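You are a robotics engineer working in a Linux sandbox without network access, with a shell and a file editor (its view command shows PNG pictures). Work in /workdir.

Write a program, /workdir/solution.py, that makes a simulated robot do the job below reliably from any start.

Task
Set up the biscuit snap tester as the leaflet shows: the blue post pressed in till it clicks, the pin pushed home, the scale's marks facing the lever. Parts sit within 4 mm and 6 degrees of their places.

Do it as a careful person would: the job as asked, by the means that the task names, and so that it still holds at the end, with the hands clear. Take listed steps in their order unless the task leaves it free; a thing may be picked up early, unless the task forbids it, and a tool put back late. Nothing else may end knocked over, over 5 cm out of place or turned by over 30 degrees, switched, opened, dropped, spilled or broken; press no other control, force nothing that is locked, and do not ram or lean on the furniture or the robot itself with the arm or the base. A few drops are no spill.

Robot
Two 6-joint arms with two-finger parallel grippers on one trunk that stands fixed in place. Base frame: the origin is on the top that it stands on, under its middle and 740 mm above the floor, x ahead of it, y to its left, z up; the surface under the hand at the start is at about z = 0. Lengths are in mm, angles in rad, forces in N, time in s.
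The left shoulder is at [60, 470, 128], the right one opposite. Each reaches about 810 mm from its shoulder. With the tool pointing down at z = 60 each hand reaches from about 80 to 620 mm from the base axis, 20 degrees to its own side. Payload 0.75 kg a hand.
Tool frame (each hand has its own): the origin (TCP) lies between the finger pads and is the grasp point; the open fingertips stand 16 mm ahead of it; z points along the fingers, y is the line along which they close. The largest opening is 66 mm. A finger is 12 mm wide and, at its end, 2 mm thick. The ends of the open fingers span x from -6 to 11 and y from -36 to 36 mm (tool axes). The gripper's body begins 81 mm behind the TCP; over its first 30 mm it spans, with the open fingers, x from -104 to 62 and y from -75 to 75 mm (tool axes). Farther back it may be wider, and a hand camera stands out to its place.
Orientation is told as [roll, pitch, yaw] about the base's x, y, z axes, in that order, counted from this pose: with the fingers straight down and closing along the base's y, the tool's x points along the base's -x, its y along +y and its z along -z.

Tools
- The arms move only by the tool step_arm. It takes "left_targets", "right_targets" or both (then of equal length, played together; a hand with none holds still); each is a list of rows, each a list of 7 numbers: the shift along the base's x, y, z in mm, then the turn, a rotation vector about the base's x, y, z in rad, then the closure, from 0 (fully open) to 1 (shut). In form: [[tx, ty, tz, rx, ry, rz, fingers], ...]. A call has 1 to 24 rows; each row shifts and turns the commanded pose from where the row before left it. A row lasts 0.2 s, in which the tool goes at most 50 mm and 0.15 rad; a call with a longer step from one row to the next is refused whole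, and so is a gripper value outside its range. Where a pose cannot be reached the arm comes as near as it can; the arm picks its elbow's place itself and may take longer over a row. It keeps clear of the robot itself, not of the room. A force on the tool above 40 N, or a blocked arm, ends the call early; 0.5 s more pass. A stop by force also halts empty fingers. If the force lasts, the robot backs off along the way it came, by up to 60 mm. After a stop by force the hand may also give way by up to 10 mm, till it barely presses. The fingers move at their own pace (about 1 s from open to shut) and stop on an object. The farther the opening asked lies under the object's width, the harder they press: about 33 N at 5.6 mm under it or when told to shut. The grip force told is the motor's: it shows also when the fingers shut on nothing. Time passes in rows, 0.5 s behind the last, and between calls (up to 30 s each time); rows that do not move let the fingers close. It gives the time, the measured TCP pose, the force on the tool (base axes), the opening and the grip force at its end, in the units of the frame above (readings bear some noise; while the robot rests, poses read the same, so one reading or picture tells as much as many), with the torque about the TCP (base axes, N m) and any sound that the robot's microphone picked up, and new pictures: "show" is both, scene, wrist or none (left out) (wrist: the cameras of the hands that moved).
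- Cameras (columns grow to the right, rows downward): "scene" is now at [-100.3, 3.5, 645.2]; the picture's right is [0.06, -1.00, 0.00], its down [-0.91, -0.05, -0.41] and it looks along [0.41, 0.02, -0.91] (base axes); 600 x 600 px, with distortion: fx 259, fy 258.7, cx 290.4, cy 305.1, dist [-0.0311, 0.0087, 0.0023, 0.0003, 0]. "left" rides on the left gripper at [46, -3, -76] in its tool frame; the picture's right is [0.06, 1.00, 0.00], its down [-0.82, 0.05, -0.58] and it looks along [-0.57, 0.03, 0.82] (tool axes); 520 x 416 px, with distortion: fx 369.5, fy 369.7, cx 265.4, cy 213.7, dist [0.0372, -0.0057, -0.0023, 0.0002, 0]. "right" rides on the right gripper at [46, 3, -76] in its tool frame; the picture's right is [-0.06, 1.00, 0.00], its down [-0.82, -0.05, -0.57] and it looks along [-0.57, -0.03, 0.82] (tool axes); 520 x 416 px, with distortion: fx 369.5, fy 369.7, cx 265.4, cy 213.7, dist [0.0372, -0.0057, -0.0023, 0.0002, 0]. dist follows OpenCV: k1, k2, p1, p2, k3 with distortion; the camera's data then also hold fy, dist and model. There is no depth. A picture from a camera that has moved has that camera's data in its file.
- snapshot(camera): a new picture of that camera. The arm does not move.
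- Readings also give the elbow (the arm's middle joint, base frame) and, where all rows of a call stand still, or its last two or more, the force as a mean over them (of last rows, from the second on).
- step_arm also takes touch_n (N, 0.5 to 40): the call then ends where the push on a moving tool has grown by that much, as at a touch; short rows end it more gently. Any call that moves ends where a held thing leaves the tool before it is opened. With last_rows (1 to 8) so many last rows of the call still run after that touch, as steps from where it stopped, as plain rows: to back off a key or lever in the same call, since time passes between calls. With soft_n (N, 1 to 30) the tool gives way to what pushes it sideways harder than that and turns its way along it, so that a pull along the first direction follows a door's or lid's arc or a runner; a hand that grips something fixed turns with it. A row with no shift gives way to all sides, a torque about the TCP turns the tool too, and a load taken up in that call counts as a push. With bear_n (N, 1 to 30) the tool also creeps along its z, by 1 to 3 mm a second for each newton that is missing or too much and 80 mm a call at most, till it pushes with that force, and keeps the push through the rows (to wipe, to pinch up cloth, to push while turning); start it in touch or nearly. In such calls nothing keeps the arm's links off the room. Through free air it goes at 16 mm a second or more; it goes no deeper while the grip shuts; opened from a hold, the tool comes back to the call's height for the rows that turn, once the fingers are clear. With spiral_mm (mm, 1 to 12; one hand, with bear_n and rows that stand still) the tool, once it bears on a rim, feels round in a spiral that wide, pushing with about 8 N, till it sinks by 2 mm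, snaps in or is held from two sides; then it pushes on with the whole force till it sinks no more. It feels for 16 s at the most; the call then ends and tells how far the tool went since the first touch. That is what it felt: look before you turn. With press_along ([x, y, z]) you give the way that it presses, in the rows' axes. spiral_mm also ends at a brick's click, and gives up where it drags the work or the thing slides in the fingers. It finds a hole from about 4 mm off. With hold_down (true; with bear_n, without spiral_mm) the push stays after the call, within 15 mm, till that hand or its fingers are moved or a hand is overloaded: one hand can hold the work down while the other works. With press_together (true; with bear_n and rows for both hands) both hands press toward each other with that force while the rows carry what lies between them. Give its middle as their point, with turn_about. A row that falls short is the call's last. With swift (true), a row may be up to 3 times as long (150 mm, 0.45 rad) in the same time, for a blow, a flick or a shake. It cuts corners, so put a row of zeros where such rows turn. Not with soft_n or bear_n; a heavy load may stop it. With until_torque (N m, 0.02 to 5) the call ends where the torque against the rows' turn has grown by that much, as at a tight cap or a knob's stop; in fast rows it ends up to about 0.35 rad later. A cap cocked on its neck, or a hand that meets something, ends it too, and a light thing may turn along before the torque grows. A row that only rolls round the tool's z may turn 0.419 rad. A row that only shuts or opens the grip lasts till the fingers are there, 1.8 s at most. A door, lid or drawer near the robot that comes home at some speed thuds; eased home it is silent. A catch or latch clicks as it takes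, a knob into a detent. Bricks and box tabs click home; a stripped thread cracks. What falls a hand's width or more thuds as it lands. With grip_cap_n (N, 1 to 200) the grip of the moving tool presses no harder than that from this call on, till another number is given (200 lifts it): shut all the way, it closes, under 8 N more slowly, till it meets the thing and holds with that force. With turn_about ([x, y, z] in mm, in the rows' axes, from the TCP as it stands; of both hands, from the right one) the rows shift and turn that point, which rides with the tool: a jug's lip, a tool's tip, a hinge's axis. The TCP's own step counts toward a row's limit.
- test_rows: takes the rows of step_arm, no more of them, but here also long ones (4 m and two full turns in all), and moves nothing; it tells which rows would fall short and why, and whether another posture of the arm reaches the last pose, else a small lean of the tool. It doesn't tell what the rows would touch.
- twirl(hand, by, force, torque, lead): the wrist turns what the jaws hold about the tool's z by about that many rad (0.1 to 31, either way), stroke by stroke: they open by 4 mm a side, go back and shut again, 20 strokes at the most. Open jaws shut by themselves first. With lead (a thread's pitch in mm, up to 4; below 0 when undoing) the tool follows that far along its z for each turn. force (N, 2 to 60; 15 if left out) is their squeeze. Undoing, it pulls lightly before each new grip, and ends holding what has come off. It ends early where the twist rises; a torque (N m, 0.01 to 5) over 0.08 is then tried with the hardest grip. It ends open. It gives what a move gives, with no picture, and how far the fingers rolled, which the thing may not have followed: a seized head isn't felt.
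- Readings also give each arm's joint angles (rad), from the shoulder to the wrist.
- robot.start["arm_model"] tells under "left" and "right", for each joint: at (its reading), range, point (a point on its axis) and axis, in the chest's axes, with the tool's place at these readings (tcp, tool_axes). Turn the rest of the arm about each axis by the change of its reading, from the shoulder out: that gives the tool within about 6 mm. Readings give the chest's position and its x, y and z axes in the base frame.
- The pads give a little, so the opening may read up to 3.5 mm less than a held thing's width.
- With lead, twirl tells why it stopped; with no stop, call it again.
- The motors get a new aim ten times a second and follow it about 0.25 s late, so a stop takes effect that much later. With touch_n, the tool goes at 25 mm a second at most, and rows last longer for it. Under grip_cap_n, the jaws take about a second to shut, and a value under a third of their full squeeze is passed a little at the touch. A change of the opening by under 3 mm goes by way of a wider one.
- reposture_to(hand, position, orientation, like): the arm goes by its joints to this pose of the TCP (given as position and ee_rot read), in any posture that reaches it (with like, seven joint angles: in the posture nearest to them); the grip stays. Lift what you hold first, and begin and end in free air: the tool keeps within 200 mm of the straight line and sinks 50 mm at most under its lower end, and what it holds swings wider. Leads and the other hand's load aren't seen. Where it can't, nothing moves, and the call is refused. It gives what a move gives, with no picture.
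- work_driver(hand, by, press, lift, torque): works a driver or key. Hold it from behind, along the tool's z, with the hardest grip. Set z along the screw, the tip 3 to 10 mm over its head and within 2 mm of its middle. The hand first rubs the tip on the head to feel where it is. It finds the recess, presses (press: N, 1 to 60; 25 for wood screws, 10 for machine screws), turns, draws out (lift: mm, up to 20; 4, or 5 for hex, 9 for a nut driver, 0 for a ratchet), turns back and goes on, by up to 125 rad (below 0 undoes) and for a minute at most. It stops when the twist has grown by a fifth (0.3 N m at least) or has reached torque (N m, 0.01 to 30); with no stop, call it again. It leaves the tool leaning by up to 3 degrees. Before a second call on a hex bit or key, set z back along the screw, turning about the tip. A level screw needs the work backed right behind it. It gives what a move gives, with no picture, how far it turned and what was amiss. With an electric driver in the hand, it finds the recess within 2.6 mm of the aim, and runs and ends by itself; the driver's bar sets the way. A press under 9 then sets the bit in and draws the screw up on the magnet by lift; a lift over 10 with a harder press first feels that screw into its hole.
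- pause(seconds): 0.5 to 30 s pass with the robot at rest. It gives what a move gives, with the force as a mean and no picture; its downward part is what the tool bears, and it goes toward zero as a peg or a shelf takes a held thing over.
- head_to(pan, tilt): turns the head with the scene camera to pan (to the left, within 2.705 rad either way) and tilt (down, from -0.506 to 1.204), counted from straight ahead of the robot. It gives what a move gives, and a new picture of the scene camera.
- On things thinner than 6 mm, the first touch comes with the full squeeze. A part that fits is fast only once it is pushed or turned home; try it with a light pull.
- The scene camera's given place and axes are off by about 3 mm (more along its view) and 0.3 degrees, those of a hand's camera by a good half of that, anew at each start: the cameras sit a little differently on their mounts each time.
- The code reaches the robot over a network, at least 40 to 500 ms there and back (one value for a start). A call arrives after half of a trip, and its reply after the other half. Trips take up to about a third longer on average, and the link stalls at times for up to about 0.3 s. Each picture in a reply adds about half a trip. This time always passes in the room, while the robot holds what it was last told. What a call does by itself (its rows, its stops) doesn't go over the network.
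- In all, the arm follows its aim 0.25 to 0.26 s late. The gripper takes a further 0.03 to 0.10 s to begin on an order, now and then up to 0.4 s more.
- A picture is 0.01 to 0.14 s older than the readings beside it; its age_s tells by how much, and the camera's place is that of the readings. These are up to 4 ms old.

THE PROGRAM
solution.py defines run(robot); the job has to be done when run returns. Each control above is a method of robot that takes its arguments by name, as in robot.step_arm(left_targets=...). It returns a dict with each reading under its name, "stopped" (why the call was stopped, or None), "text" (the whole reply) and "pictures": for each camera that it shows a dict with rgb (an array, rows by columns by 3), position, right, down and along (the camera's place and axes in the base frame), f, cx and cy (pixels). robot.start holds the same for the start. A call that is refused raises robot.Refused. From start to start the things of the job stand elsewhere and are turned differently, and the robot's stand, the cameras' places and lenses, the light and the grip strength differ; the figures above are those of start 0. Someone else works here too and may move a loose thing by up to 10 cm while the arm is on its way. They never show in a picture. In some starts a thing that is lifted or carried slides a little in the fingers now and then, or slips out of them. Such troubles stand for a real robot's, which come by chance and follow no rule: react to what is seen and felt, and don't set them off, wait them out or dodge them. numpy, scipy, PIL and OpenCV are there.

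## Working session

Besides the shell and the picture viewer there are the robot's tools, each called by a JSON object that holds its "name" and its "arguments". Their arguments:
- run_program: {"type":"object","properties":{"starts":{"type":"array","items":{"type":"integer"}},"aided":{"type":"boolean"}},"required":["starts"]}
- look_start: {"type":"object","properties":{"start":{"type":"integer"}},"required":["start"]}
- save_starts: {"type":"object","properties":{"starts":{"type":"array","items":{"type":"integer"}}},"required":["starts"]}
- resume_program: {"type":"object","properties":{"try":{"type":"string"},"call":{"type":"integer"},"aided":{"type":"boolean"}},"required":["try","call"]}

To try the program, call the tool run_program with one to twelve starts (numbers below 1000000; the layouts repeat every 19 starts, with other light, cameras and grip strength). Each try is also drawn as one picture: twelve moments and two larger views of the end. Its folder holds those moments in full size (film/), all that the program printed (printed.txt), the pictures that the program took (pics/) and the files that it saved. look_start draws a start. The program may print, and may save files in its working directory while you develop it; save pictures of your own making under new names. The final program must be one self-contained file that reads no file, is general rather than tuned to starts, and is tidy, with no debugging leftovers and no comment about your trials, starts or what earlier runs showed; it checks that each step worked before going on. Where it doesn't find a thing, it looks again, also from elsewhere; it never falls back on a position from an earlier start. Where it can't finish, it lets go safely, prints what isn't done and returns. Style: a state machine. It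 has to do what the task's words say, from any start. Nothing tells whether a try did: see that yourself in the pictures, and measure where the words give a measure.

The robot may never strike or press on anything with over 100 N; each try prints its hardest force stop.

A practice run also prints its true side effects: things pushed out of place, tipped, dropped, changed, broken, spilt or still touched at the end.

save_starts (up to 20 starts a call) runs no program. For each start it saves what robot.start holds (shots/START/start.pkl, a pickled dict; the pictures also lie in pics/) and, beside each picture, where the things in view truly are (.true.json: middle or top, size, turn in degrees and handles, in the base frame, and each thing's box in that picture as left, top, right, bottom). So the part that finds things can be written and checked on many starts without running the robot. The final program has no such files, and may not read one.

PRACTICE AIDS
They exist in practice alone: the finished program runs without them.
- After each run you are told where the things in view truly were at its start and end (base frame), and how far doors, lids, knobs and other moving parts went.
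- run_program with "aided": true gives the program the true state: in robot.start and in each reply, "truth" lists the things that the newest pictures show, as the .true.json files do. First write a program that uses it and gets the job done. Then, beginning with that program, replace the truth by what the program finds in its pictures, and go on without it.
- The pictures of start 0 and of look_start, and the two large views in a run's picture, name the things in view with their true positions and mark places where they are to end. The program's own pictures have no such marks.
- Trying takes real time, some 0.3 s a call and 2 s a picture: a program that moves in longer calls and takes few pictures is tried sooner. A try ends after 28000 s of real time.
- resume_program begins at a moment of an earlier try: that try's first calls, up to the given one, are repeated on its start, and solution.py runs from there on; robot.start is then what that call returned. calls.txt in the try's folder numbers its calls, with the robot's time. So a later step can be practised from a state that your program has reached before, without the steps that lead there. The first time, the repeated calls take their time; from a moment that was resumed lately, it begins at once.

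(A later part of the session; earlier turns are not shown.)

```bash
cd /workdir && cat src/50_arm.py src/60_plan.py src/70_eyes.py
```

```text
# ---------------------------------------------------------------- moving an arm

class Stopped(Exception):
    """A move ended early."""


class Arm:
    """An arm with its hand and camera. Its joints stick, so each is ordered past its goal by a lead that is learnt."""

    PLAY = np.array([2.5, 19, 8, 3, 4.5, 2]) / 1000  # the usual lead
    STIFFNESS = np.array([50, 105, 120, 35, 30, 8]) * 1000  # N mm for each rad beyond it
    JOLT = np.array([0.7, 1.5, 1.5, 1, 1.2, 1]) / 1000  # the error of a small step
    SLANT = (1.5, 1.0, 1.0, 3.5, 2.0, 3.5)  # degrees by which a joint's reading may be off
    FLEX = spread(0.5, 0.25)  # what posture and load add to that
    SUBSETS = np.array(list(product((False, True), repeat=6))[1:])

    def __init__(self, robot, world, side):
        self.robot, self.world, self.side, self.camera = robot, world, side, side + " camera"
        self.sign = 1 if side == "left" else -1
        self.chain = Chain((60, 470 * self.sign, 128))
        self.nodes = [f"{side} joint {k}" for k in range(6)] + [side + " palm"]
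        doubts = [spread(0.2, 0.1 + axis * slant) for axis, slant in zip(Chain.AXES, self.SLANT)] + [spread(1.5, 0.2)]
        for node, parent, link, cov in zip(self.nodes, [None] + self.nodes, self.chain.links, doubts):
            world.put(node, parent, link, cov)
        world.loosen(self.nodes[0], spread(5, 0.3))
        world.put(side, self.nodes[-1], np.eye(4), self.FLEX)
        world.put("stand " + side, None, pose(self.chain.shoulder * (1, 1, 0)), spread(0, 0))
        self.q = self.order = self.chain.joints(self.read_pose(robot.start))
        self.edges = np.array([-self.PLAY, self.PLAY])
        self.closure, self.load, self.calibrated, self.parked = 0.0, None, False, False
        self.take(robot.start)
        mount = inv(self.read_pose(robot.start)) @ camera_pose(robot.start["pictures"][side])
        world.put(self.camera, side, mount, spread(2, 0.2))

    def read_pose(self, reply):
        axes = Rotation.from_euler("xyz", reply[self.side + "_ee_rot"]).as_matrix()
        return pose(reply[self.side + "_position"], axes @ DOWN)

    def read_joints(self, reply):
        """The joint angles that best suit both the read angles and the read pose."""
        T = self.read_pose(reply)
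        q = self.chain.joints(T)
        angles = np.delete(reply[self.side + "_joint angles"], 2) * np.where([1, 0, 0, 1, 0, 1], -self.sign, 1)
        J = self.jacobian(T[:3, 3], q) / np.repeat([130, 1.4], 3)[:, None]
        return q + np.linalg.solve(J.T @ J + np.eye(6), angles - q) if norm(angles - q) < 0.05 else angles

    def take(self, reply):
        q = self.read_joints(reply)
        self.world.fade(self.side, np.exp(-0.01 - 1.5 * norm(q - self.q)), self.FLEX)
        self.q, self.reply, self.width = q, reply, reply[self.side + "_width"]
        for node, axis, angle in zip(self.nodes, Chain.AXES, q):
            self.world.drive[node] = turn(axis * angle)

    @property
    def pose(self):
        return self.world.pose(self.side)

    def frames(self, q):
        """Where the joints and the tool truly are at the joint readings q."""
        links = [self.world.local[node] for node in self.nodes]
        return self.chain.frames(q, links[:-1] + [links[-1] @ self.world.local[self.side]])

    def solve(self, goal):
        """The joint readings at which the tool truly is at the goal, or nearest to it."""
        q = self.chain.nearest(goal)
        for _ in range(3):
            q = self.chain.nearest(goal @ inv(self.frames(q)[-1]) @ self.chain.tool(q))
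        return q

    def jacobian(self, point, q=None):
        axes = [(T[:3, :3] @ axis, T[:3, 3]) for T, axis in zip(self.frames(self.q if q is None else q), Chain.AXES)]
        return np.array([np.r_[np.cross(axis, point - origin), axis] for axis, origin in axes]).T

    def balls(self):
        """Balls in the tool frame that cover the hand and its load."""
        balls = hand_balls(round(self.width))
        if self.load:
            extra = part_balls(kind_of(self.load))
            balls = np.r_[balls, np.c_[carry(self.world.pose(self.load, self.side), extra[:, :3]), extra[:, 3]]]
        return balls

    def send(self, orders, pace=1.0, rest=2, **options):
        """Plays joint orders as rows of tool steps."""
        rows, aim = [], self.chain.tool(self.order)
        for order in orders:
            tools = [self.chain.tool(q) for q in np.linspace(self.order, order, 9)]
            steps = np.array([offset(b, a) for a, b in zip(tools, tools[1:])])
            count = int(8 * max(norm(steps[:, :3]).max() / 42, norm(steps[:, 3:]).max() / 0.135) / pace) + 1
            for q in np.linspace(self.order, order, count + 1)[1:]:
                rows.append([*offset(self.chain.tool(q), aim).tolist(), self.closure])
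                aim = self.chain.tool(q)
            self.order = order
        rows += [[0.0] * 6 + [self.closure]] * rest
        for first in range(0, len(rows), 24):
            self.take(self.robot.step_arm(**{self.side + "_targets": rows[first:first + 24]}, **options))
            if self.reply["stopped"]:
                self.order, self.edges = self.q, np.array([-self.PLAY, self.PLAY])
                raise Stopped(self.reply["stopped"])

    def lead(self, step):
        return np.where(step > 1e-4, self.edges[1], np.where(step < -1e-4, self.edges[0], self.edges.mean(0)))

    def follow(self, path, pace=1.0, free=True):
        """Goes through joint readings. In free air, what is left between order and reading renews the leads."""
        path, self.parked = [self.q] + list(path), False
        orders = []
        for start, end in zip(path, path[1:]):
            ahead = start + self.lead(end - start)
            if np.abs(ahead - (orders[-1] if orders else self.order)).max() > 0.004:
                orders.append(ahead)
            orders.append(ahead + end - start)
        self.send(orders, pace)
        if free:
            self.learn(path[-1] - path[-2], self.q - path[-2], np.ptp(path, axis=0).max() > 0.1)

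    def learn(self, wanted, moved, far):
        lead = self.order - self.q
        for j in np.flatnonzero(np.abs(wanted) > 1e-4):
            way, side = np.sign(wanted[j]), int(wanted[j] > 0)
            self.edges[side, j] = lead[j] + (0 if moved[j] * way > 0.0008 else 0.12 * way * self.PLAY[j])
            if far or self.edges[1, j] - self.edges[0, j] < self.PLAY[j]:
                self.edges[1 - side, j] = self.edges[side, j] - 1.7 * way * self.PLAY[j]
        if far:
            drift = 0.3 * self.edges.mean(0)
            self.order, self.edges = self.order - drift, self.edges - drift

    def glide(self, *goals, pace=1.0, free=True):
        """Takes the tool through poses along straight lines."""
        path = []
        for start, goal in zip((self.pose,) + goals, goals):
            step = offset(goal, start)
            count = int(norm(step[:3]) / 40) + 1
            path += [self.solve(nudge(start, step * (k + 1) / count)) for k in range(count)]
        self.follow(path, pace, free)

    def press(self, tip, goal, force):
        """Takes a frame that rides on the tool slowly to a goal, and leans on it there with a force."""
        give = self.jacobian(goal[:3, 3])[:3].T @ force / self.STIFFNESS
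        self.follow([self.solve(goal @ inv(tip)) + give], pace=0.12, free=False)

    def trim(self, tip, goal, tolerance, tries=6, slant=None):
        """Brings a frame that rides on the tool to a goal, within tolerances (mm, degrees) along the goal's axes.

        Joints that would have to turn back are left still where the others can do their work. With a slant, the
        sideways error counts as it will be after a move along that direction to the goal's level.
        """
        weights = np.kron(np.eye(2), goal[:3, :3].T)
        if slant is not None:
            slant = weights[:3, :3] @ slant
            weights[:2] -= np.outer(slant[:2] / slant[2], weights[2])
        weights /= (np.array(tolerance) * (1, 1, 1, DEG, DEG, DEG))[:, None]
        for left in range(tries, -1, -1):
            T = self.pose @ tip
            error = weights @ offset(goal, T)
            if np.abs(error).max() < 1 or not left:
                return np.abs(error).max()
            J, lead, options = weights @ self.jacobian(T[:3, 3]), self.order - self.q, []
            for used in self.SUBSETS:
                step = np.zeros(6)
                step[used] = np.linalg.solve(J[:, used].T @ J[:, used] + 30 * np.eye(used.sum()), J[:, used].T @ error)
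                step = np.clip(self.q + step, Chain.LOW - Chain.SPARE, Chain.HIGH + Chain.SPARE) - self.q
                jolt = used * np.hypot(self.JOLT, 0.12 * (self.lead(step) - lead))
                options.append((norm(error - J @ step) ** 2 + 0.5 * ((J * jolt) ** 2).sum(), step * used))
            self.follow([self.q + min(options, key=lambda option: option[0])[1]])

    def open(self, width):
        """Opens the fingers with the joints at ease."""
        self.closure = float(np.clip(1 - width / 66, 0, 1))
        self.send([], rest=3)

    def shut(self, force):
        self.closure = 1.0
        self.send([], rest=4, grip_cap_n=force)

    def ease(self):
        self.send([self.q + self.edges.mean(0)], rest=0)

    def gaps(self, path, skip):
        """For joint readings along a path, how near the arm, the hand and its load come to anything."""
        frames = np.array([self.frames(q) for q in path])
        forearm = np.array([(0, 0, z, 35) for z in range(-240, 0, 60)])
        return np.min([self.world.room(frames[:, -1], self.balls(), skip), lowest(frames[:, -1], self.balls()),
                       self.world.room(frames[:, 3], forearm, skip)], 0)

    def travel(self, goal, margin=24):
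        """Goes to a pose in free air: up, across and down, no higher than the things on the way ask for."""
        skip, balls, best = [self.load, "stand " + self.side], self.balls(), None
        for pull, height in sorted(product((0, 70, 150), range(30, 300, 25)), key=sum):
            ends = [pose(max(height - lowest(T, balls), 0) * Z) @ T for T in (self.pose, goal)]
            inward = [unit(self.chain.wrist(T) * (1, 1, 0)) * np.clip(norm(self.chain.wrist(T)[:2]) - 230, 0, pull)
                      for T in ends]
            corners = [self.q] + [self.solve(pose(-way) @ T) for T, way in zip(ends, inward)] + [self.solve(goal)]
            path = np.concatenate([np.linspace(a, b, int(np.abs(b - a).max() / 0.06) + 2)
                                   for a, b in zip(corners, corners[1:])])
            gaps = self.gaps(path, skip)
            gone = np.cumsum(np.r_[0, norm(np.diff([self.chain.tool(q)[:3, 3] for q in path], axis=0))])
            asked = np.minimum(margin, np.minimum(gaps[0] + 0.25 * gone, gaps[-1] + 0.25 * (gone[-1] - gone)) - 4)
            if best is None or (gaps - asked).min() > best[0] + 1:
                best = (gaps - asked).min(), corners
            if best[0] >= -1:
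                break
        corners = best[1]
        self.follow([b for a, b, c in zip(corners, corners[1:], corners[2:]) if min(norm(b - a), norm(c - b)) > 0.02]
                    + corners[-1:])

    def park(self):
        if not self.parked:
            self.travel(pose((280, 490 * self.sign, 250), DOWN))
            self.parked = True


# ---------------------------------------------------------------- which hand, which hold, which way

@dataclass
class Move:
    """One pick and place. The part goes to its seat, or to a spot on the table if it needs another hand or hold."""

    arm: object
    hold: Hold
    spot: np.ndarray
    cost: float


class Planner:
    RELAY = 3.0  # what setting a part down on the way costs

    def __init__(self, world, arms):
        self.world, self.arms = world, arms

    def seat(self, step):
        return self.world.pose(step.host) @ pose(step.seat)

    def costs(self, part, places, choices, fine=False, around=True):
        """What it costs to hold a part at some places, by place, arm, twin and hold."""
        twins = KINDS[kind_of(part)].twins
        tools = np.asarray(places)[:, None, None] @ twins[:, None] @ np.array([hold.T for hold in choices])
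        lean = np.arctan2(-tools[..., 2, 0], -tools[..., 2, 2]) / DEG
        cost = (lean / 45) ** 2 + 8 * tools[..., 2, 1] ** 2 + np.where(tools[..., 2, 2] < -0.6, 0, np.inf)
        if fine:
            cost += 2 * ramp(lean, 10, 45) ** 2 + 8 * ramp(lean, 0, -45) ** 1.5
        cost = np.stack([cost + np.maximum(arm.chain.strain(tools), arm.chain.strain(pose(30 * Z) @ tools))
                         for arm in self.arms], 1)
        for k, hold in enumerate(choices):
            balls, fit = hand_balls(hold.width + 4), np.isfinite(cost[..., k]).any(1)
            poses, crowding = tools[:, :, k][fit], np.zeros(fit.shape)
            body = balls[balls[:, 3] > 10]
            tips, rest = np.where(lowest(poses, balls) > 1.2, 10.0, 0), lowest(poses, body)
            if around:
                tips = np.minimum(tips, self.world.room(poses, balls, [part], 10.0))
                rest = np.minimum(rest, self.world.room(poses, body, [part], 20.0))
            crowding[fit] = np.where((tips > 0.5) & (rest > 3), 2 * ramp(tips, 10, 0) ** 2 + 2 * ramp(rest, 20, 3) ** 2, np.inf)
            cost[..., k] += crowding[:, None]
        return cost

    def spots(self, part):
        """Free places on the table where the part can stand, with a cost for tight ones."""
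        kind = kind_of(part)
        fallen = kind not in ("pin", "carrier") and self.world.pose(part)[2, 2] < 0.7
        places = np.array([pose((x, y, 0)) @ T for rest in RESTS[kind][:None if fallen else 1]
                           for T in headings(kind, rest, 30 if fallen else 20)
                           for x, y in product(range(70, 460, 35), range(-350, 351, 35))])
        gaps = self.world.room(places, part_balls(kind), [part], 45.0)
        return places[gaps > 22], ramp(gaps[gaps > 22], 45, 22)

    def plan(self, step, arm=None):
        """The next move that brings a part toward its seat, or None."""
        kind = KINDS[kind_of(step.part)]
        extra = np.array([hold.cost for hold in kind.holds])
        picks = self.costs(step.part, [self.world.pose(step.part)], kind.holds)[0] + extra
        if arm:
            picks += np.array([0 if other is arm else 1 for other in self.arms])[:, None, None]
        onward = self.costs(step.part, [self.seat(step)], kind.holds, fine=True)[0].min(1)
        stops = np.full(onward.shape, -1)
        if (picks + onward[:, None]).min() > self.RELAY + 1:
            spots, tight = self.spots(step.part)
            onward, stops = self.relays(step.part, picks.min(1), onward, spots, tight)
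        total = picks + onward[:, None]
        a, twin, k = np.unravel_index(total.argmin(), total.shape)
        if np.isinf(total.min()):
            return None
        hold = Hold(kind.twins[twin] @ kind.holds[k].T, kind.holds[k].width, 0)
        return Move(self.arms[a], hold, spots[stops[a, k]] if stops[a, k] >= 0 else None, total.min())

    def relays(self, part, picks, direct, spots, tight):
        """For each arm and hold, the cost of the way on with up to two stops, and the spot of the first stop."""
        choices = KINDS[kind_of(part)].holds
        extra = np.array([hold.cost for hold in choices])
        there, checked = self.costs(part, spots, choices, around=False).min(2), set()
        while True:
            onward, stops, tables = direct, np.full(direct.shape, -1), []
            for _ in range(2):
                afresh = (there + onward + extra).reshape(len(spots), -1)
                through = there + (afresh.min(1) + tight + self.RELAY)[:, None, None]
                tables.append((stops.ravel(), afresh.argmin(1)))
                stops = np.where(through.min(0) < direct, through.argmin(0), -1)
                onward = np.minimum(through.min(0), direct)
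            first = stops.ravel()[(picks + onward).argmin()]
            later, best = tables[1]
            unchecked = list({first, later[best[first]]} - checked - {-1}) if first >= 0 else []
            if not unchecked:
                return onward, stops
            there[unchecked] = self.costs(part, spots[unchecked], choices).min(2)
            checked.update(unchecked)


# ---------------------------------------------------------------- looking with the hands

class Sight:
    """One picture, in which known things are looked for near their believed places."""

    FLOOR = spread(0.12, 0.12)  # no picture is trusted further than this

    def __init__(self, world, camera, data, screens=()):
        self.world, self.camera, self.picture, self.fixed = world, camera, Picture(data), list(screens)

    def screens(self, name, shape, T):
        """The things that may hide some of a thing."""
        target, found = carry(T, shape.middle), list(self.fixed)
        for other in self.world.things([name, "mast"]):
            screen, place = SHAPES[kind_of(other)], self.world.pose(other, self.camera)
            shares = np.linspace(0.05, 1, 20)
            if (screen.distance(carry(inv(place), shares[:, None] * target)) < shares * shape.radius + 10).any():
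                found.append((screen, place, 0.5))
        return found

    def find(self, name, slack=0):
        """The best match of a thing; slack (its parent's axes) widens the search."""
        axes = np.kron(np.eye(2), self.world.pose(self.world.parent[name], self.camera)[:3, :3])
        cov = 2 * self.world.doubt(name, self.camera) + spread(0.4, 0.2) + axes @ (slack * np.eye(6)) @ axes.T
        shape, T = SHAPES[kind_of(name)], self.world.pose(name, self.camera)
        return match(self.picture, shape, T, cov, self.screens(name, shape, T))

    def trust(self, name, found):
        lever = np.eye(6)
        lever[:3, 3:] = skew(found.T[:3, :3] @ found.outline.local.mean(0))
        soften = np.linalg.inv(np.eye(6) + found.information @ lever @ self.FLOOR @ lever.T)
        self.world.fuse(name, self.camera, found.T, soften @ found.information, soften @ found.pull)

    def see(self, name, slack=None, least=0.55):
        """Whether the thing shows where it is believed, or else within slack of there. What shows is taken in."""
        found = self.find(name)
        if slack is not None and found.merit < 0.9:
            other = self.find(name, slack)
            if other.merit > max(found.merit + 0.04, least):
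                self.world.loosen(name, slack)
                found = other
        good = found.merit > least and found.length > 60
        if good:
            self.trust(name, found)
        return good


def glance(arm):
    """A new picture from an arm's camera."""
    arm.send([], rest=1, show="wrist")
    hand = (fingers(round(arm.width)), arm.world.pose(arm.side, arm.camera), 1.0)
    return Sight(arm.world, arm.camera, arm.reply["pictures"][arm.side], [hand])


def viewpoint(arm, point, distance, lean=-10, unlike=()):
    """A free tool pose from which the camera looks at a point, turned away from earlier ones; None if there is none."""
    spot = arm.world.pose(arm.camera, arm.side)[:3, 3] + distance * rot(-30 * DEG * Y) @ Z
    yaws, leans = np.array(list(product(range(0, 360, 15), range(-25, 30, 10)))).T
    tools = np.array([pose(point, rot(Z * a * DEG) @ DOWN @ rot(-Y * b * DEG)) @ pose(-spot) for a, b in zip(yaws, leans)])
    cost = arm.chain.strain(tools) + ((leans - lean) / 25) ** 2 + 0.2 * norm(arm.chain.joints(tools) - arm.q)
    cost += np.where(np.minimum(arm.world.room(tools, arm.balls()), lowest(tools, arm.balls())) > 25, 0, np.inf)
    cost += sum(2 * ramp(tools[:, :3, 0] @ T[:3, 0], 0.2, 1) for T in unlike)
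    return tools[cost.argmin()] if np.isfinite(cost.min()) else None
```

```bash
cd /workdir && cat src/75_search.py src/80_job.py
```

```text
class Search:
    """A picture laid flat on the table, in which things are sought by their colour and their outline."""

    CELL = 3.0
    TABLE = np.stack(np.meshgrid(np.arange(-75, 700, CELL), np.arange(-620, 620, CELL), [0], indexing="ij"), -1)[:, :, 0]

    def __init__(self, sight):
        self.sight, self.world, self.picture = sight, sight.world, sight.picture
        self.eye, self.masks = self.world.pose(sight.camera), {}
        self.coarse = self.picture if sight.camera == "scene" else self.picture.halved()
        local = carry(inv(self.eye), self.TABLE)
        self.pixels = self.picture.project(local)
        self.shown = self.picture.within(self.pixels) & (local[..., 2] > 20)
        for screen, place, _ in sight.fixed:
            self.shown &= ~self.shadow(screen, self.eye @ place, 12)
        self.light = light = sample(self.picture.rgb, self.pixels).mean(-1)
        usual = np.median(light[self.shown]) if self.shown.any() else 0
        table = cv2.medianBlur(np.where(self.shown, light, usual).clip(0, 255).astype(np.uint8), 91)
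        self.bright = ramp((light + 10) / (np.minimum(table, 1.6 * usual) + 10), 1.15, 1.5)

    def shadow(self, shape, T, grow=0):
        """The cells of the table that a shape hides."""
        mask, eye = np.zeros(self.TABLE.shape[:2], np.uint8), self.eye[:3, 3]
        for block in shape.solids:
            points = carry(T, [rim[0] for rim in block.rims(8)])
            flat = eye + (points - eye) / np.maximum(1 - points[:, 2:] / eye[2], 0.08)
            cells = (flat - self.TABLE[0, 0])[:, 1::-1] / self.CELL
            cv2.fillConvexPoly(mask, cv2.convexHull(np.round(8 * cells).astype(np.int32)), 1, shift=3)
        return cv2.dilate(mask, cv2.getStructuringElement(cv2.MORPH_ELLIPSE, (2 * int(grow / self.CELL) + 1,) * 2)) > 0

    def hidden(self, name):
        if name not in self.masks:
            self.masks[name] = self.shadow(SHAPES[kind_of(name)], self.world.pose(name), 7)
        return self.masks[name]

    def evidence(self, colour, clear):
        """How much each clear cell looks like a thing of this colour. The dark carrier shows by its round rim."""
        if colour in Picture.HUES:
            return sample(self.picture.colour(colour), self.pixels) * clear
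        if colour != "dark":
            return sample(self.picture.colour("white"), self.pixels) * self.bright * clear
        gx, gy = np.gradient(cv2.GaussianBlur(np.log(self.light + 25), (0, 0), 0.7))
        field = (gx + 1j * gy) ** 2 / (gx ** 2 + gy ** 2 + 0.02 ** 2) * clear
        x, y = np.mgrid[-12:13, -12:13] * self.CELL
        ring = np.exp(2j * np.arctan2(y, x) - ((np.hypot(x, y) - 26) / 6) ** 2)
        votes = cv2.filter2D(field.real, -1, ring.real) + cv2.filter2D(field.imag, -1, ring.imag)
        return cv2.dilate(ramp(votes / np.abs(ring).sum(), 0.03, 0.4), np.ones((7, 7)))

    def blobs(self, evidence, size, most=7):
        """The places on the table with the most evidence for a thing of this radius."""
        blur = min(0.35 * size, 40) / self.CELL
        peaks = cv2.GaussianBlur(evidence.astype(np.float32), (0, 0), blur, borderType=cv2.BORDER_CONSTANT)
        if size < 100:
            peaks *= peaks == cv2.dilate(peaks, np.ones((5, 5)))
        for _ in range(most):
            cell = np.unravel_index(peaks.argmax(), peaks.shape)
            if peaks[cell] < 0.08:
                return
            yield self.TABLE[cell]
            peaks[norm(self.TABLE - self.TABLE[cell]) < min(0.7 * size, 100)] = 0

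    def guesses(self, kind, shape, blob, rest):
        """The likeliest poses (camera frame) at which a thing that rests in this way would hide that place."""
        back, eye, found = inv(self.eye), self.eye[:3, 3], []
        pitch = np.clip(5 * norm(blob - eye) / (shape.radius * self.coarse.focal[0]) / DEG, 4, 18)
        height = carry(rest, shape.middle)[2]
        height += self.world.floor(blob + (eye - blob) * (height + 10) / eye[2]) if kind in KINDS else 0
        for T in headings(kind, rest, pitch):
            if kind == "leaflet" and T[0, 1] < 0.7:
                continue
            T = back @ pose(blob + (eye - blob) * height / eye[2] - carry(T, shape.middle)) @ T
            outline = Outline(self.coarse, shape, T, self.sight.fixed, 200)
            if len(outline.pixels) >= 12:
                shift, score = outline.best_shift(back[:3, :2].T, 0.55 * shape.radius)
                found.append((score, pose(shift) @ T))
        return [T for score, T in sorted(found, key=lambda guess: -guess[0])[:4] if score > 0.3]

    def filled(self, shape, T, evidence, clear):
        """How well the evidence fills a shape's shadow and keeps out of its surroundings."""
        inside, around = self.shadow(shape, T) & clear, self.shadow(shape, T, 6 + 0.15 * shape.radius) & clear
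        return 2 * evidence[inside].sum() / (inside.sum() + evidence[around].sum() + 1e-6)

    def find(self, name, shape=None):
        """Whether a thing shows anywhere in the picture. If so, it is believed there."""
        world, sight, kind = self.world, self.sight, kind_of(name)
        shape, clear, dull = shape or SHAPES[kind], self.shown.copy(), kind in ("carrier", "lever", "leaflet")
        for other in world.things([name]):
            if other not in World.FLOORS or kind not in KINDS or shape.colour in ("white", "metal", SHAPES[other].colour):
                clear &= ~self.hidden(other)
        evidence = self.evidence(shape.colour, clear)
        if kind == "scale":
            evidence = np.maximum(evidence, self.evidence("red", clear))
        axes = np.kron(np.eye(2), self.eye[:3, :3].T)
        cov, best = axes @ spread((6, 6, 1.5), (0.5, 0.5, 8)) @ axes.T, (0.0, None, None)
        for blob in self.blobs(evidence, shape.radius):
            for fallen, rest in enumerate(RESTS[kind]):
                for T in self.guesses(kind, shape, blob, rest):
                    found = Match(self.picture, shape, T, T, cov, sight.screens(name, shape, T))
                    merit = found.merit - bool(fallen) * min(0.02 + 12 / (found.length + 1), 0.12)
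                    merit -= 0.3 * ramp(found.share, 0.65, 0.25)
                    if not dull:
                        merit -= 0.6 * max(0.9 - self.filled(shape, self.eye @ found.T, evidence, clear), 0)
                    if merit > best[0]:
                        best = merit, found, T
                    if merit < max(best[0], 0.6) - 0.25:
                        break
            if best[0] > (0.7 if shape.radius > 100 else 0.8):
                break
        self.merit, found, T = best
        if self.merit < (0.68 if kind == "carrier" else 0.56):
            return False
        world.stand(name, self.eye @ T, 10, 15)
        sight.trust(name, found)
        self.masks.pop(name, None)
        return True

# ---------------------------------------------------------------- the state machine

class State(Enum):
    SURVEY = auto()
    CHOOSE = auto()
    CALIBRATE = auto()
    APPROACH = auto()
    GRASP = auto()
    CARRY = auto()
    SET_DOWN = auto()
    FIT = auto()
    RELEASE = auto()
    CHECK = auto()
    FINISH = auto()
    END = auto()


PADS = pose((PAD_X, 0, 8))
SLIP = spread((3, 0.5, 4), (1.5, 6, 1.5))  # how a part may slide in the fingers
SHOVE = spread((4, 4, 0.1), (0.1, 0.1, 2))  # how a thing on the table may have been pushed


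def raised(T, height):
    return pose(height * Z) @ T


class Job:
    def __init__(self, robot):
        self.robot, self.world = robot, World()
        self.arms = [Arm(robot, self.world, side) for side in ("left", "right")]
        self.planner = Planner(self.world, self.arms)
        self.done, self.step, self.move, self.arm, self.goal = [], None, None, None, None
        self.tries = 0

    def run(self, state=State.SURVEY):
        while state is not State.END:
            state = getattr(self, state.name.lower())()

    @property
    def part(self):
        return self.step.part

    def survey(self):
        return State.CHOOSE

    def choose(self):
        step = next((step for step in STEPS if step.part not in self.done), None)
        self.tries = self.tries + 1 if step is self.step else 0
        self.step = step
        self.move = self.planner.plan(step) if step and self.tries < 5 else None
        if self.move is None:
            return State.FINISH
        self.arm = self.move.arm
        for arm in self.arms:
            if arm is not self.arm:
                arm.park()
        return State.APPROACH if self.arm.calibrated else State.CALIBRATE

    def calibrate(self):
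        """Learns the camera's mount from the fingers, and the errors of the joints from the tester's base."""
        arm, world, views = self.arm, self.world, []
        for lean in (-15, 10):
            views.append(viewpoint(arm, world.pose("base")[:3, 3], 290, lean, views))
            if views[-1] is None:
                break
            arm.travel(views[-1], margin=35)
            sight = glance(arm)
            found = match(sight.picture, fingers(66), world.pose(arm.side, arm.camera), spread(2, 0.2))
            if found.score > 0.6:
                sight.trust(arm.side, found)
            arm.calibrated |= sight.see("base", least=0.8)
        return State.APPROACH if arm.calibrated else State.FINISH

    def rise(self, tool):
        """How far a tool must go up from around the part till its fingertips are over it."""
        top = carry(self.world.pose(self.part), SHAPES[kind_of(self.part)].point)[:, 2].max()
        return max(top - lowest(tool, hand_balls(66)), 0)

    def lookout(self, tool, height):
        """The tool raised and drawn back, so that the camera has the whole part in view."""
        tool = raised(tool, self.rise(tool) + height)
        camera = carry(tool, self.world.pose(self.arm.camera, self.arm.side)[:3, 3])
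        middle = carry(self.world.pose(self.part), SHAPES[kind_of(self.part)].middle)
        if kind_of(self.part) == "lever":
            middle = np.r_[tool[:2, 3], middle[2]]
        ray, back = tool[:3, :3] @ rot(-22 * DEG * Y) @ Z, unit(np.cross(Z, tool[:3, 1]))
        aimed = camera + ray * (middle[2] - camera[2]) / ray[2]
        return pose(back * np.clip((middle - aimed) @ back, 0, 110)) @ tool

    def approach(self):
        arm = self.arm
        arm.closure = 0.0
        arm.travel(self.lookout(self.world.pose(self.part) @ self.move.hold.T, 28))
        sight = glance(arm)
        if not sight.see(self.part, spread((8, 8, 0.3), (0.3, 0.3, 12))):
            return State.SURVEY
        before = self.world.pose(self.part) @ self.move.hold.T
        self.move = self.planner.plan(self.step, arm)
        if self.move is None or self.move.arm is not arm:
            return State.CHOOSE
        after = self.world.pose(self.part) @ self.move.hold.T
        if norm(offset(after, before)[3:]) > 25 * DEG:
            arm.travel(self.lookout(after, 28))
            if not glance(arm).see(self.part, SHOVE):
                return State.SURVEY
        return State.GRASP

    def opening(self, tool):
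        """As wide an opening around the part as the things beside it allow."""
        width = self.move.hold.width
        room = self.world.room(tool, hand_balls(width + 4), [self.part], 12.0)
        return min(width + 2 * np.clip(room + 1, 3.5, 10), 66)

    def grasp(self):
        arm, world, hold = self.arm, self.world, self.move.hold
        tool = world.pose(self.part) @ hold.T
        above = raised(tool, self.rise(tool) + 10)
        arm.closure = 1 - self.opening(tool) / 66
        arm.glide(raised(above, 6))
        arm.trim(PADS, above @ PADS, (3, 1.5, 5, 2, 3, 2), tries=3)
        arm.glide(raised(tool, 5), pace=0.5)
        if not glance(arm).see(self.part, SHOVE, least=0.45):
            arm.glide(above)
            return State.CHOOSE
        tool = world.pose(self.part) @ hold.T
        arm.trim(PADS, tool @ PADS, (0.8, 0.5, 0.8, 1.0, 2.0, 1.2))
        arm.shut(12 if self.part == "biscuit" else 200)
        if not -5 < arm.width - hold.width < 2.5:
            arm.open(self.opening(tool))
            arm.glide(above)
            return State.CHOOSE
        arm.load = self.part
        world.attach(self.part, arm.side)
        world.loosen(self.part, spread((0.5, 0.7, 0.4), (1.2, 1.0, 1.5)))
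        arm.glide(raised(arm.pose, 22), pace=0.4)
        return State.CARRY

    def carry(self):
        arm, world, step, final = self.arm, self.world, self.step, self.move.spot is None
        place = self.planner.seat(step) if final else self.move.spot
        costs = self.planner.costs(self.part, [place], [self.move.hold], fine=final, around=True)
        self.twin = KINDS[kind_of(self.part)].twins[costs[0, self.arms.index(arm), :, 0].argmin()]
        hover = place @ pose(-np.array(step.way) * (step.depth + 22)) if final else raised(place, 22)
        arm.travel(hover @ inv(self.held()))
        sight = glance(arm)
        if final:
            sight.see("base", SHOVE, least=0.7)
        if not sight.see(self.part, SLIP, least=0.45):
            return State.FINISH
        return State.FIT if final else State.SET_DOWN

    def held(self):
        """The part's pose in the hand, named as it will sit."""
        return self.world.pose(self.part, self.arm.side) @ inv(self.twin)

    def short(self):
        """How far the held part still is from its seat, along its way in."""
        return -(inv(self.planner.seat(self.step)) @ self.arm.pose @ self.held())[:3, 3] @ self.step.way

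    def sight_in(self):
        sight = glance(self.arm)
        sight.see("base", SHOVE, least=0.7)
        for name in {"lever": ("pivot", "guide"), "pin": ("pivot", "lever")}.get(self.part, ()):
            sight.see(name)
        if self.step.host in ("lever", "carrier"):
            sight.see(self.step.host)
        return sight.see(self.part, SLIP, least=0.45)

    def line_up(self, short, tolerance, tries=6, slant=None, aside=(0, 0, 0), tip=np.eye(4)):
        goal = self.planner.seat(self.step) @ pose(aside - short * np.array(self.step.way))
        return self.arm.trim(self.held() @ tip, goal @ tip, tolerance, tries, slant)

    def push(self, way, distance, pace=0.15):
        """Orders the tool along a way as if it were free; returns how far it went."""
        before = self.arm.pose
        self.arm.glide(pose(way * distance) @ before, pace=pace, free=False)
        return offset(self.arm.pose, before)[:3] @ way

    def set_down(self):
        arm = self.arm
        arm.trim(self.held(), raised(self.move.spot, 6), (3, 3, 2, 1.2, 1.2, 4))
        for _ in range(6):
            if self.push(-Z, 3) < 1.3 and lowest(self.world.pose(self.part), part_balls(kind_of(self.part))) < 2.5:
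                break
        return State.RELEASE

    def fit(self):
        kind = kind_of(self.part)
        method = {"biscuit": self.lay, "lever": self.lay_lever, "pin": self.push_pin,
                  "large": self.thread, "medium": self.thread, "small": self.thread}.get(kind, self.plug)
        if not method():
            return State.FINISH
        if kind == "pivot":
            self.click()
        return State.RELEASE

    def dip(self, distance, free):
        """Lowers or lifts the part by the shoulder alone, which keeps it on one line."""
        rate = self.arm.jacobian((self.arm.pose @ self.held())[:3, 3])[2, 1]
        self.arm.follow([self.arm.q - distance / rate * np.eye(6)[1]], pace=0.15, free=free)

    def plug(self):
        """Tilted and set off, the part dips one corner into its pocket, slides to the pocket's corner and rights itself."""
        arm, depth, foot = self.arm, self.step.depth, SHAPES[kind_of(self.part)].high * (1, 1, 0)
        if self.part == "carrier":
            foot = np.array([2.8, 2.8, 0])
        swing = 20 if self.part == "carrier" else 0.5
        inward = np.sign(carry(inv(self.planner.seat(self.step)), arm.chain.shoulder)) * (1, 1, 0)
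        for way in inward * [(1, 1, 0), (1, 1, 0), (1, -1, 0), (-1, 1, 0), (-1, -1, 0)]:
            tip = pose(way * foot)
            tilt = np.cross(Z, way * np.clip(0.55 / (foot + 0.01), 3 * DEG, 7 * DEG))

            def aim(inset, height, share=1.0):
                return self.planner.seat(self.step) @ tip @ pose(height * Z - inset * way, rot(share * tilt))

            def height():
                return (inv(self.planner.seat(self.step)) @ arm.pose @ self.held() @ tip)[2, 3]

            inset = min(2.0, 0.4 * foot[0])
            arm.trim(self.held() @ tip, aim(inset, depth + 7), (1.5, 1.5, 2, 1, 1, 2 * swing), 3)
            self.sight_in()
            slant = arm.jacobian(aim(0, depth)[:3, 3])[:3, 1]
            above = pose(3 * slant / slant[2]) @ aim(inset, depth)
            arm.trim(self.held() @ tip, above, (0.7, 0.7, 1.5, 1, 1, swing), 5, slant)
            self.dip(height() - depth + 4, False)
            if height() > depth:
                self.dip(height() - depth + 4, False)
            for k in range(7):
                share = ramp(depth - height(), 7, 2.5)
                force = self.planner.seat(self.step)[:3, :3] @ (way * (0.3 + 1.7 * share) - Z * (2 + 0.5 * k))
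                arm.press(self.held() @ tip, aim(-0.5 * share, max(height() - 3, 0), min(share, max(1.5 - 0.5 * k, 0))), force)
                if self.short() < 0.8 or (k >= 3 and self.short() > depth - 2.5):
                    break
            if self.short() < depth - 2.5:
                self.sight_in()
                return True
            arm.ease()
            self.dip(-8, True)
        return False

    def click(self):
        for force in (8, 12, 16, 20, 24):
            if self.arm.reply.get("heard"):
                break
            self.arm.press(self.held(), self.planner.seat(self.step), -force * Z)
        self.sight_in()

    def lay(self):
        self.line_up(self.step.depth + 5, (1, 1.5, 2, 1.5, 2, 1.5), 3)
        self.sight_in()
        self.line_up(self.step.depth + 2, (0.5, 1, 1.2, 1, 2, 0.8))
        self.line_up(1, (0.7, 1.2, 0.9, 1.2, 3, 1.2), 4)
        return True

    def lay_lever(self):
        aside = np.array([-2.5, 0, 0])
        self.line_up(self.step.depth + 7, (1.5, 1, 2, 1.5, 1, 0.6), 3, aside=aside)
        self.sight_in()
        self.line_up(self.step.depth + 3, (1, 0.4, 1.5, 1.2, 0.7, 0.25), aside=aside)
        self.line_up(10, (1, 0.8, 2, 2, 0.7, 0.6), 3, aside=aside)
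        self.sight_in()
        self.line_up(1.5, (0.5, 0.8, 1, 2, 0.5, 0.6), 5)
        return self.short() < 4

    def push_pin(self):
        tip = pose((0, 38, 0))
        self.line_up(self.step.depth + 8, (1, 2, 1, 1, 10, 1), 4, tip=tip)
        self.sight_in()
        self.line_up(self.step.depth + 2.5, (0.4, 1.5, 0.4, 0.8, 10, 0.8), 8, tip=tip)
        for _ in range(10):
            goal = self.planner.seat(self.step) @ pose((0, min(9 - self.short(), 5), 0))
            self.arm.glide(goal @ inv(self.held()), pace=0.12, free=False)
            if self.short() < 0.7:
                break
        self.sight_in()
        return self.short() < 4

    def thread(self):
        self.line_up(self.step.depth + 6, (1.2, 1.2, 2, 1.5, 1.5, 15), 3)
        self.sight_in()
        self.line_up(self.step.depth + 2, (0.5, 0.5, 1.5, 1.5, 1.5, 15))
        for _ in range(10):
            goal = raised(self.planner.seat(self.step), max(self.short() - 8, 1.5))
            self.arm.glide(goal @ inv(self.held()), pace=0.12, free=False)
            if self.short() < 3.5:
                break
        return self.short() < self.step.depth - 5

    def release(self):
        arm = self.arm
        arm.ease()
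        self.world.attach(self.part, None)
        arm.open(min(self.opening(arm.pose), self.move.hold.width + 14))
        arm.load = None
        tool = arm.pose
        arm.glide(raised(tool, self.rise(tool) + 12), pace=0.5)
        arm.closure = 0.0
        arm.travel(self.lookout(tool, 28))
        return State.CHECK

    def check(self):
        world, step = self.world, self.step
        if self.move.spot is not None:
            spot = self.move.spot.copy()
            spot[:2, 3] = world.pose(self.part)[:2, 3]
            world.stand(self.part, spot, 2, 4)
            return State.CHOOSE if glance(self.arm).see(self.part, SHOVE) else State.SURVEY
        world.put(self.part, step.host, pose(step.seat), spread(0.5, 0.7))
        sight = glance(self.arm)
        sight.see("base", SHOVE, least=0.7)
        if not sight.see(self.part, spread(3, 3)):
            return State.FINISH
        self.done.append(self.part)
        return State.CHOOSE

    def finish(self):
        left = [step.part for step in STEPS if step.part not in self.done]
        print("Not done: " + ", ".join(left) if left else "The tester is set up.")
        return State.END


def run(robot):
    Job(robot).run()
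```

```bash
cd /workdir && cat dev/build.py dev/foot.py dev/lg dev/su.py dev/x5.py dev/ed.py; ls runs/010_start2; cat runs/010_start2/printed.txt | head
```

```text
"""build.py [final] [truth] [resume=RUN:CALL] -> solution.py"""
import glob,sys,pickle,base64,zlib
s=''.join(open(f).read() for f in sorted(glob.glob('/workdir/src/*.py')))
if 'final' not in sys.argv:
    opt={a:True for a in sys.argv[1:] if '=' not in a}
    for a in sys.argv:
        if a.startswith('resume='):
            run,call=a[7:].split(':'); n,name,b=[x for x in pickle.load(open(glob.glob(f'/workdir/runs/{run}/states.pkl')[0],'rb')) if x[0]==int(call)][0]
            opt.update(n=n,name=name,state=base64.b64encode(zlib.compress(b)).decode())
    s+='\nOPT=%r\n'%opt+open('/workdir/dev/foot.py').read()
    for a in sys.argv:
        if a.startswith('extra='): s+=open(a[6:]).read()
compile(s,'solution.py','exec'); open('/workdir/solution.py','w').write(s); print(len(s.split('\n')),'lines')

# ======== dev footer
import pickle, time, traceback, sys
np.set_printoptions(precision=1,suppress=True,linewidth=200)
TN={'tester base':'base','guide post':'guide','biscuit support':'support','crumb cup':'cup','scale plate':'scale','finger biscuit':'biscuit','lever arm':'lever','pivot pin':'pin','weight carrier':'carrier','large weight':'large','medium weight':'medium','small weight':'small','pivot post':'pivot','leaflet':'leaflet','lever holder':'holder','biscuit rest':'rest'}
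def tpose(t):
    n=TN[t['name']]; R=rot(Z*t['yaw']*DEG)
    off={'lever':[0,0,-6],'pin':[0,11,0]}.get(n,[0,0,t['size'][2]/2])
    p=np.array(t['centre'])-R@off
    if n not in('lever','pin') and t['tilt']==0: p[2]=t['foot_top_z'][0]
    return n,pose(p,R)
class DEV: log=None; n=0; clock=0; pics=[]; sees=[]; moves=[]; job=None; truth=None; states=[]; replies=[]
def L(*a): print('%4d %5.0f'%(DEV.n,DEV.clock),*a,file=DEV.log); DEV.log.flush()
def dd(e): return np.r_[e[:3],e[3:]/DEG]
class Spy:
    def __init__(s,r): s.r=r; s.start=r.start; s.Refused=r.Refused; s.keep(r.start)
    def keep(s,r):
        r2=dict(r); r2['pictures']={}
        for c,p in (r.get('pictures') or {}).items():
            p['no']=len(DEV.pics); q=dict(p); q['rgb']=cv2.imencode('.jpg',np.asarray(p['rgb'])[...,2::-1],[cv2.IMWRITE_JPEG_QUALITY,97,cv2.IMWRITE_JPEG_SAMPLING_FACTOR,cv2.IMWRITE_JPEG_SAMPLING_FACTOR_444])[1]; q['call']=DEV.n; q['cam']=c; q['truth']=r.get('truth'); DEV.pics.append(q)
            DEV.truth=r.get('truth')
    def __getattr__(s,k):
        def f(**kw):
            r=getattr(s.r,k)(**kw); DEV.n+=1; DEV.clock=r.get('clock',DEV.clock); s.keep(r)
            extra={a:b for a,b in r.items() if a not in s.start and 'mean force' not in a and 'allow a turn' not in a and a!='truth'}
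            odd=[l for l in r['text'].split('\n') if l.split(':')[0] not in r]
            if extra or odd or r['stopped']: L('  !!',k,r['stopped'],extra,odd)
            return r
        return f
def wrap(cls,name):
    def deco(g):
        f=getattr(cls,name); setattr(cls,name,lambda s,*a,**k: g(f,s,*a,**k))
    return deco
@wrap(Sight,'__init__')
def _(f,s,world,camera,data,*a,**k): f(s,world,camera,data,*a,**k); s.no=data['no']
@wrap(Sight,'find')
def _(f,s,name,slack=0):
    prior=s.world.pose(name,s.camera); t=time.process_time(); keep=[]; g=globals()['match']
    def spy(*a,**k): keep.append(a); return g(*a,**k)
    globals()['match']=spy
    try: m=f(s,name,slack)
    finally: globals()['match']=g
    R=np.kron(np.eye(2),prior[:3,:3].T); kinds={id(v):k for k,v in SHAPES.items()}
    DEV.sees.append(dict(no=s.no,name=name,prior=prior,cov=keep[0][3],T=m.T,score=m.score,parent=s.world.parent[name],screens=[(kinds.get(id(a),round(2*a.solids[0].low[1])),b,c) for a,b,c in keep[0][4]]))
    L('   see#%d p%d'%(len(DEV.sees)-1,s.no),name,'wide' if np.ndim(slack) else '','sc %.2f sur %.0f len %.0f'%(m.score,m.surprise,m.length),dd(R@offset(m.T,prior)),'%.1fs'%(time.process_time()-t)); return m
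@wrap(Arm,'trim')
def _(f,s,tip,goal,tol,*a,**k):
    n=DEV.n; R=np.kron(np.eye(2),goal[:3,:3].T); e0=dd(R@offset(s.pose@tip,goal)); r=f(s,tip,goal,tol,*a,**k)
    L('  trim %d calls %.1f'%(DEV.n-n,r),e0,'->',dd(R@offset(s.pose@tip,goal))); return r
@wrap(Arm,'follow')
def _(f,s,path,pace=1.0,free=True,**k):
    q0,o0,e0=s.q,s.order,s.edges.copy(); f(s,path,pace,free,**k)
    DEV.moves.append(dict(n=DEV.n,side=s.side,q0=q0,o0=o0,edges=e0,path=np.array(path),q=s.q,o=s.order,free=free,load=s.load,force=s.reply.get(s.side+'_mean force')))
    j=DEV.job
    if not free: L('  push',(path[-1]-q0)*1e3,'miss',(s.q-path[-1])*1e3,'F',s.reply.get(s.side+'_mean force'),'at',dd(offset(inv(j.planner.seat(j.step))@s.pose@j.held(),np.eye(4))) if s.load and j.move.spot is None else s.pose[:3,3])
@wrap(Arm,'shut')
def _(f,s,*a): f(s,*a); L('  shut',s.width,s.reply[s.side+'_gripper_force'])
@wrap(Arm,'open')
def _(f,s,w,*a): f(s,w,*a); L('  open %.1f'%w,s.width)
def hook(st):
    @wrap(Job,st.name.lower())
    def _(f,s):
        L(st.name,s.step.part if s.step else '',s.arm.side if s.arm else '')
        r=s.robot; s.robot=None
        for a in s.arms: a.robot=None; a.reply={k:v for k,v in a.reply.items() if k!='pictures'}
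        if st.name in('CHOOSE','FIT','FINISH','GRASP'): DEV.states.append((DEV.n,st.name,dump(s)))
        s.robot=r
        for a in s.arms: a.robot=r
        out=f(s)
        if st.name in('CHOOSE','APPROACH') and s.move:
            T=s.world.pose(s.part)@s.move.hold.T; L('  plan',s.part,s.move.arm.side,'w',s.move.hold.width,'lean %.0f cost %.1f'%(np.arctan2(-T[2,0],-T[2,2])/DEG,s.move.cost),T[:3,3],'spot',None if s.move.spot is None else s.move.spot[:3,3])
        if st.name=='CALIBRATE': L('  cal',np.array([offset(s.world.local[n],l)[3:]@a for n,l,a in zip(s.arm.nodes,s.arm.chain.links,Chain.AXES)])/DEG,offset(s.world.local[s.arm.nodes[0]],s.arm.chain.links[0])[:3])
        if st.name=='CHECK' and s.move.spot is None: L('  seat',dd(offset(s.world.pose(s.part,s.step.host),pose(s.step.seat))))
        return out
def dump(j):
    w=dict(j.world.__dict__); w['cov']=w['cov'].astype(np.float64)[np.triu_indices(len(w['cov']))]
    d={k:v for k,v in j.__dict__.items() if k not in('robot','world','arms','planner','step','move','arm')}
    return pickle.dumps(dict(world=w,job=d,arms=[{k:v for k,v in a.__dict__.items() if k not in('robot','world','chain')} for a in j.arms],step=STEPS.index(j.step) if j.step else None,arm=j.arms.index(j.arm) if j.arm else None,move=j.move and (j.move.hold.T,j.move.hold.width,j.move.spot,j.move.cost)))
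def restore(j,b):
    d=pickle.loads(b); n=6*len(d['world']['rows']); c=np.zeros((n,n)); c[np.triu_indices(n)]=d['world']['cov']; d['world']['cov']=c+np.triu(c,1).T
    j.world.__dict__.update(d['world']); j.__dict__.update(d['job'])
    for a,x in zip(j.arms,d['arms']): a.__dict__.update(x)
    j.step=None if d['step'] is None else STEPS[d['step']]; j.arm=None if d['arm'] is None else j.arms[d['arm']]
    j.move=d['move'] and Move(j.arm,Hold(d['move'][0],d['move'][1],0),*d['move'][2:])
def truth_survey(s):
    for a in s.arms: a.park()
    r=s.robot.head_to(pan=0,tilt=1.0); rng=np.random.default_rng(DEV.n); sup=[n for n in('support 1','support 2') if n not in s.done]
    for t in r['truth']:
        if t['name'] not in TN: continue
        n,W=tpose(t)
        if n=='support':
            if t['foot_top_z'][0]>3 or not sup: continue
            n=sup.pop(0)
        if n in s.done or (n=='base' and 'base' in s.world.rows): continue
        s.world.stand(n,nudge(W,rng.standard_normal(6)*[2,2,0,0,0,(.5 if n in('base','lever','holder','leaflet') else 4)*DEG]),3,1 if n in('base','lever','holder') else 5)
    if 'leaflet' not in s.world.rows: s.world.stand('leaflet',pose((587,90,0),rot(-98*DEG*Z)),3,1)
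    return State.CHOOSE
if OPT.get('truth'): Job.survey=truth_survey
for _st in State:
    if _st is not State.END: hook(_st)
def run(robot):
    DEV.log=open('log.txt','w'); t0=time.time()
    try:
        j=DEV.job=Job(Spy(robot))
        if 'state' in OPT:
            import base64,zlib
            restore(j,zlib.decompress(base64.b64decode(OPT['state']))); DEV.n=OPT['n']; j.run(State[OPT['name']])
        else: j.run()
    except Exception: traceback.print_exc(file=sys.stdout); L(traceback.format_exc())
    finally:
        pickle.dump(dict(pics=DEV.pics,sees=DEV.sees,moves=DEV.moves),open('dev.pkl','wb')); pickle.dump(DEV.states,open('states.pkl','wb'))
        print('calls',DEV.n,'pics',len(DEV.pics),'sim',DEV.clock,'cpu %.0f real %.0f'%(time.process_time(),time.time()-t0))
#!/bin/bash
# lg RUN from to [all]
awk -v a=$2 -v b=$3 '$1>=a&&$1<=b' /workdir/runs/$1/log.txt | { if [ -z "$4" ]; then grep -v -E 'see#.*(wide|base  sc 0\.9)'; else cat; fi; } | sed -E 's/^ *([0-9]+) +[0-9]+/\1/; s/  */ /g; s/\[ /[/g; s/ \]/]/g; s/([0-9])\. /\1 /g; s/([0-9])\.\]/\1]/g; s/-0([] ])/0\1/g; s/([[ -])0\./\1./g; s/ [0-9.]+s$//' | cut -c1-230
"""su.py PREFIX: one line per run: per part calls in FIT, pushes, seat error"""
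import glob,sys,re
for d in sorted(glob.glob(f'/workdir/runs/{sys.argv[1]}*'),key=lambda d:(d.split('_')[0],int(re.findall(r'start(\d+)',d)[0]))):
    out=[];t0=None
    for l in open(d+'/log.txt'):
        w=l.split()
        if len(w)<3 or not w[0].isdigit(): continue
        if w[2].isupper() and len(w[2])>2:
            if t0 is not None: out.append('%s:%d'%(nm,int(w[0])-t0)); t0=None
            if w[2]=='FIT': t0=int(w[0]); nm=w[3][:3]
            if w[2] not in('FIT','CHOOSE','APPROACH','GRASP','CARRY','RELEASE','CHECK','CALIBRATE'): out.append(w[2][:5]+'@'+w[0])
        if w[2]=='seat':
            v=[abs(float(x)) for x in re.findall(r'-?\d+\.\d*',l[l.index('['):])]
            if max(v[:3])>1.2 or max(v[3:6])>2: out.append('(%.1fmm %.1fd)'%(max(v[:3]),max(v[3:6])))
        if w[2]=='!!': out.append('!'+(re.findall(r"'heard': '(\w+)",l) or re.findall(r'at (\d+ N)',l) or [' '.join(w[4:9])])[0]+'@'+w[0])
    print(d.split('/')[-1][4:].replace('start',''),' '.join(out))
STEPS=STEPS[:5]
def sub(f,a,b,n=1):
    f='/workdir/'+f if '/' in f else __import__('glob').glob('/workdir/src/%s*'%f)[0]
    s=open(f).read(); assert a in s,(f,a); open(f,'w').write(s.replace(a,b) if n==0 else s.replace(a,b,n))
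def between(f,a,b,new):
    f='/workdir/'+f if '/' in f else __import__('glob').glob('/workdir/src/%s*'%f)[0]
    s=open(f).read(); i=s.index(a); j=s.index(b,i+1) if b else len(s); open(f,'w').write(s[:i]+new+s[j:])
calls.txt
film
film.png
ik.pkl
pics
printed.txt
solution.py
```

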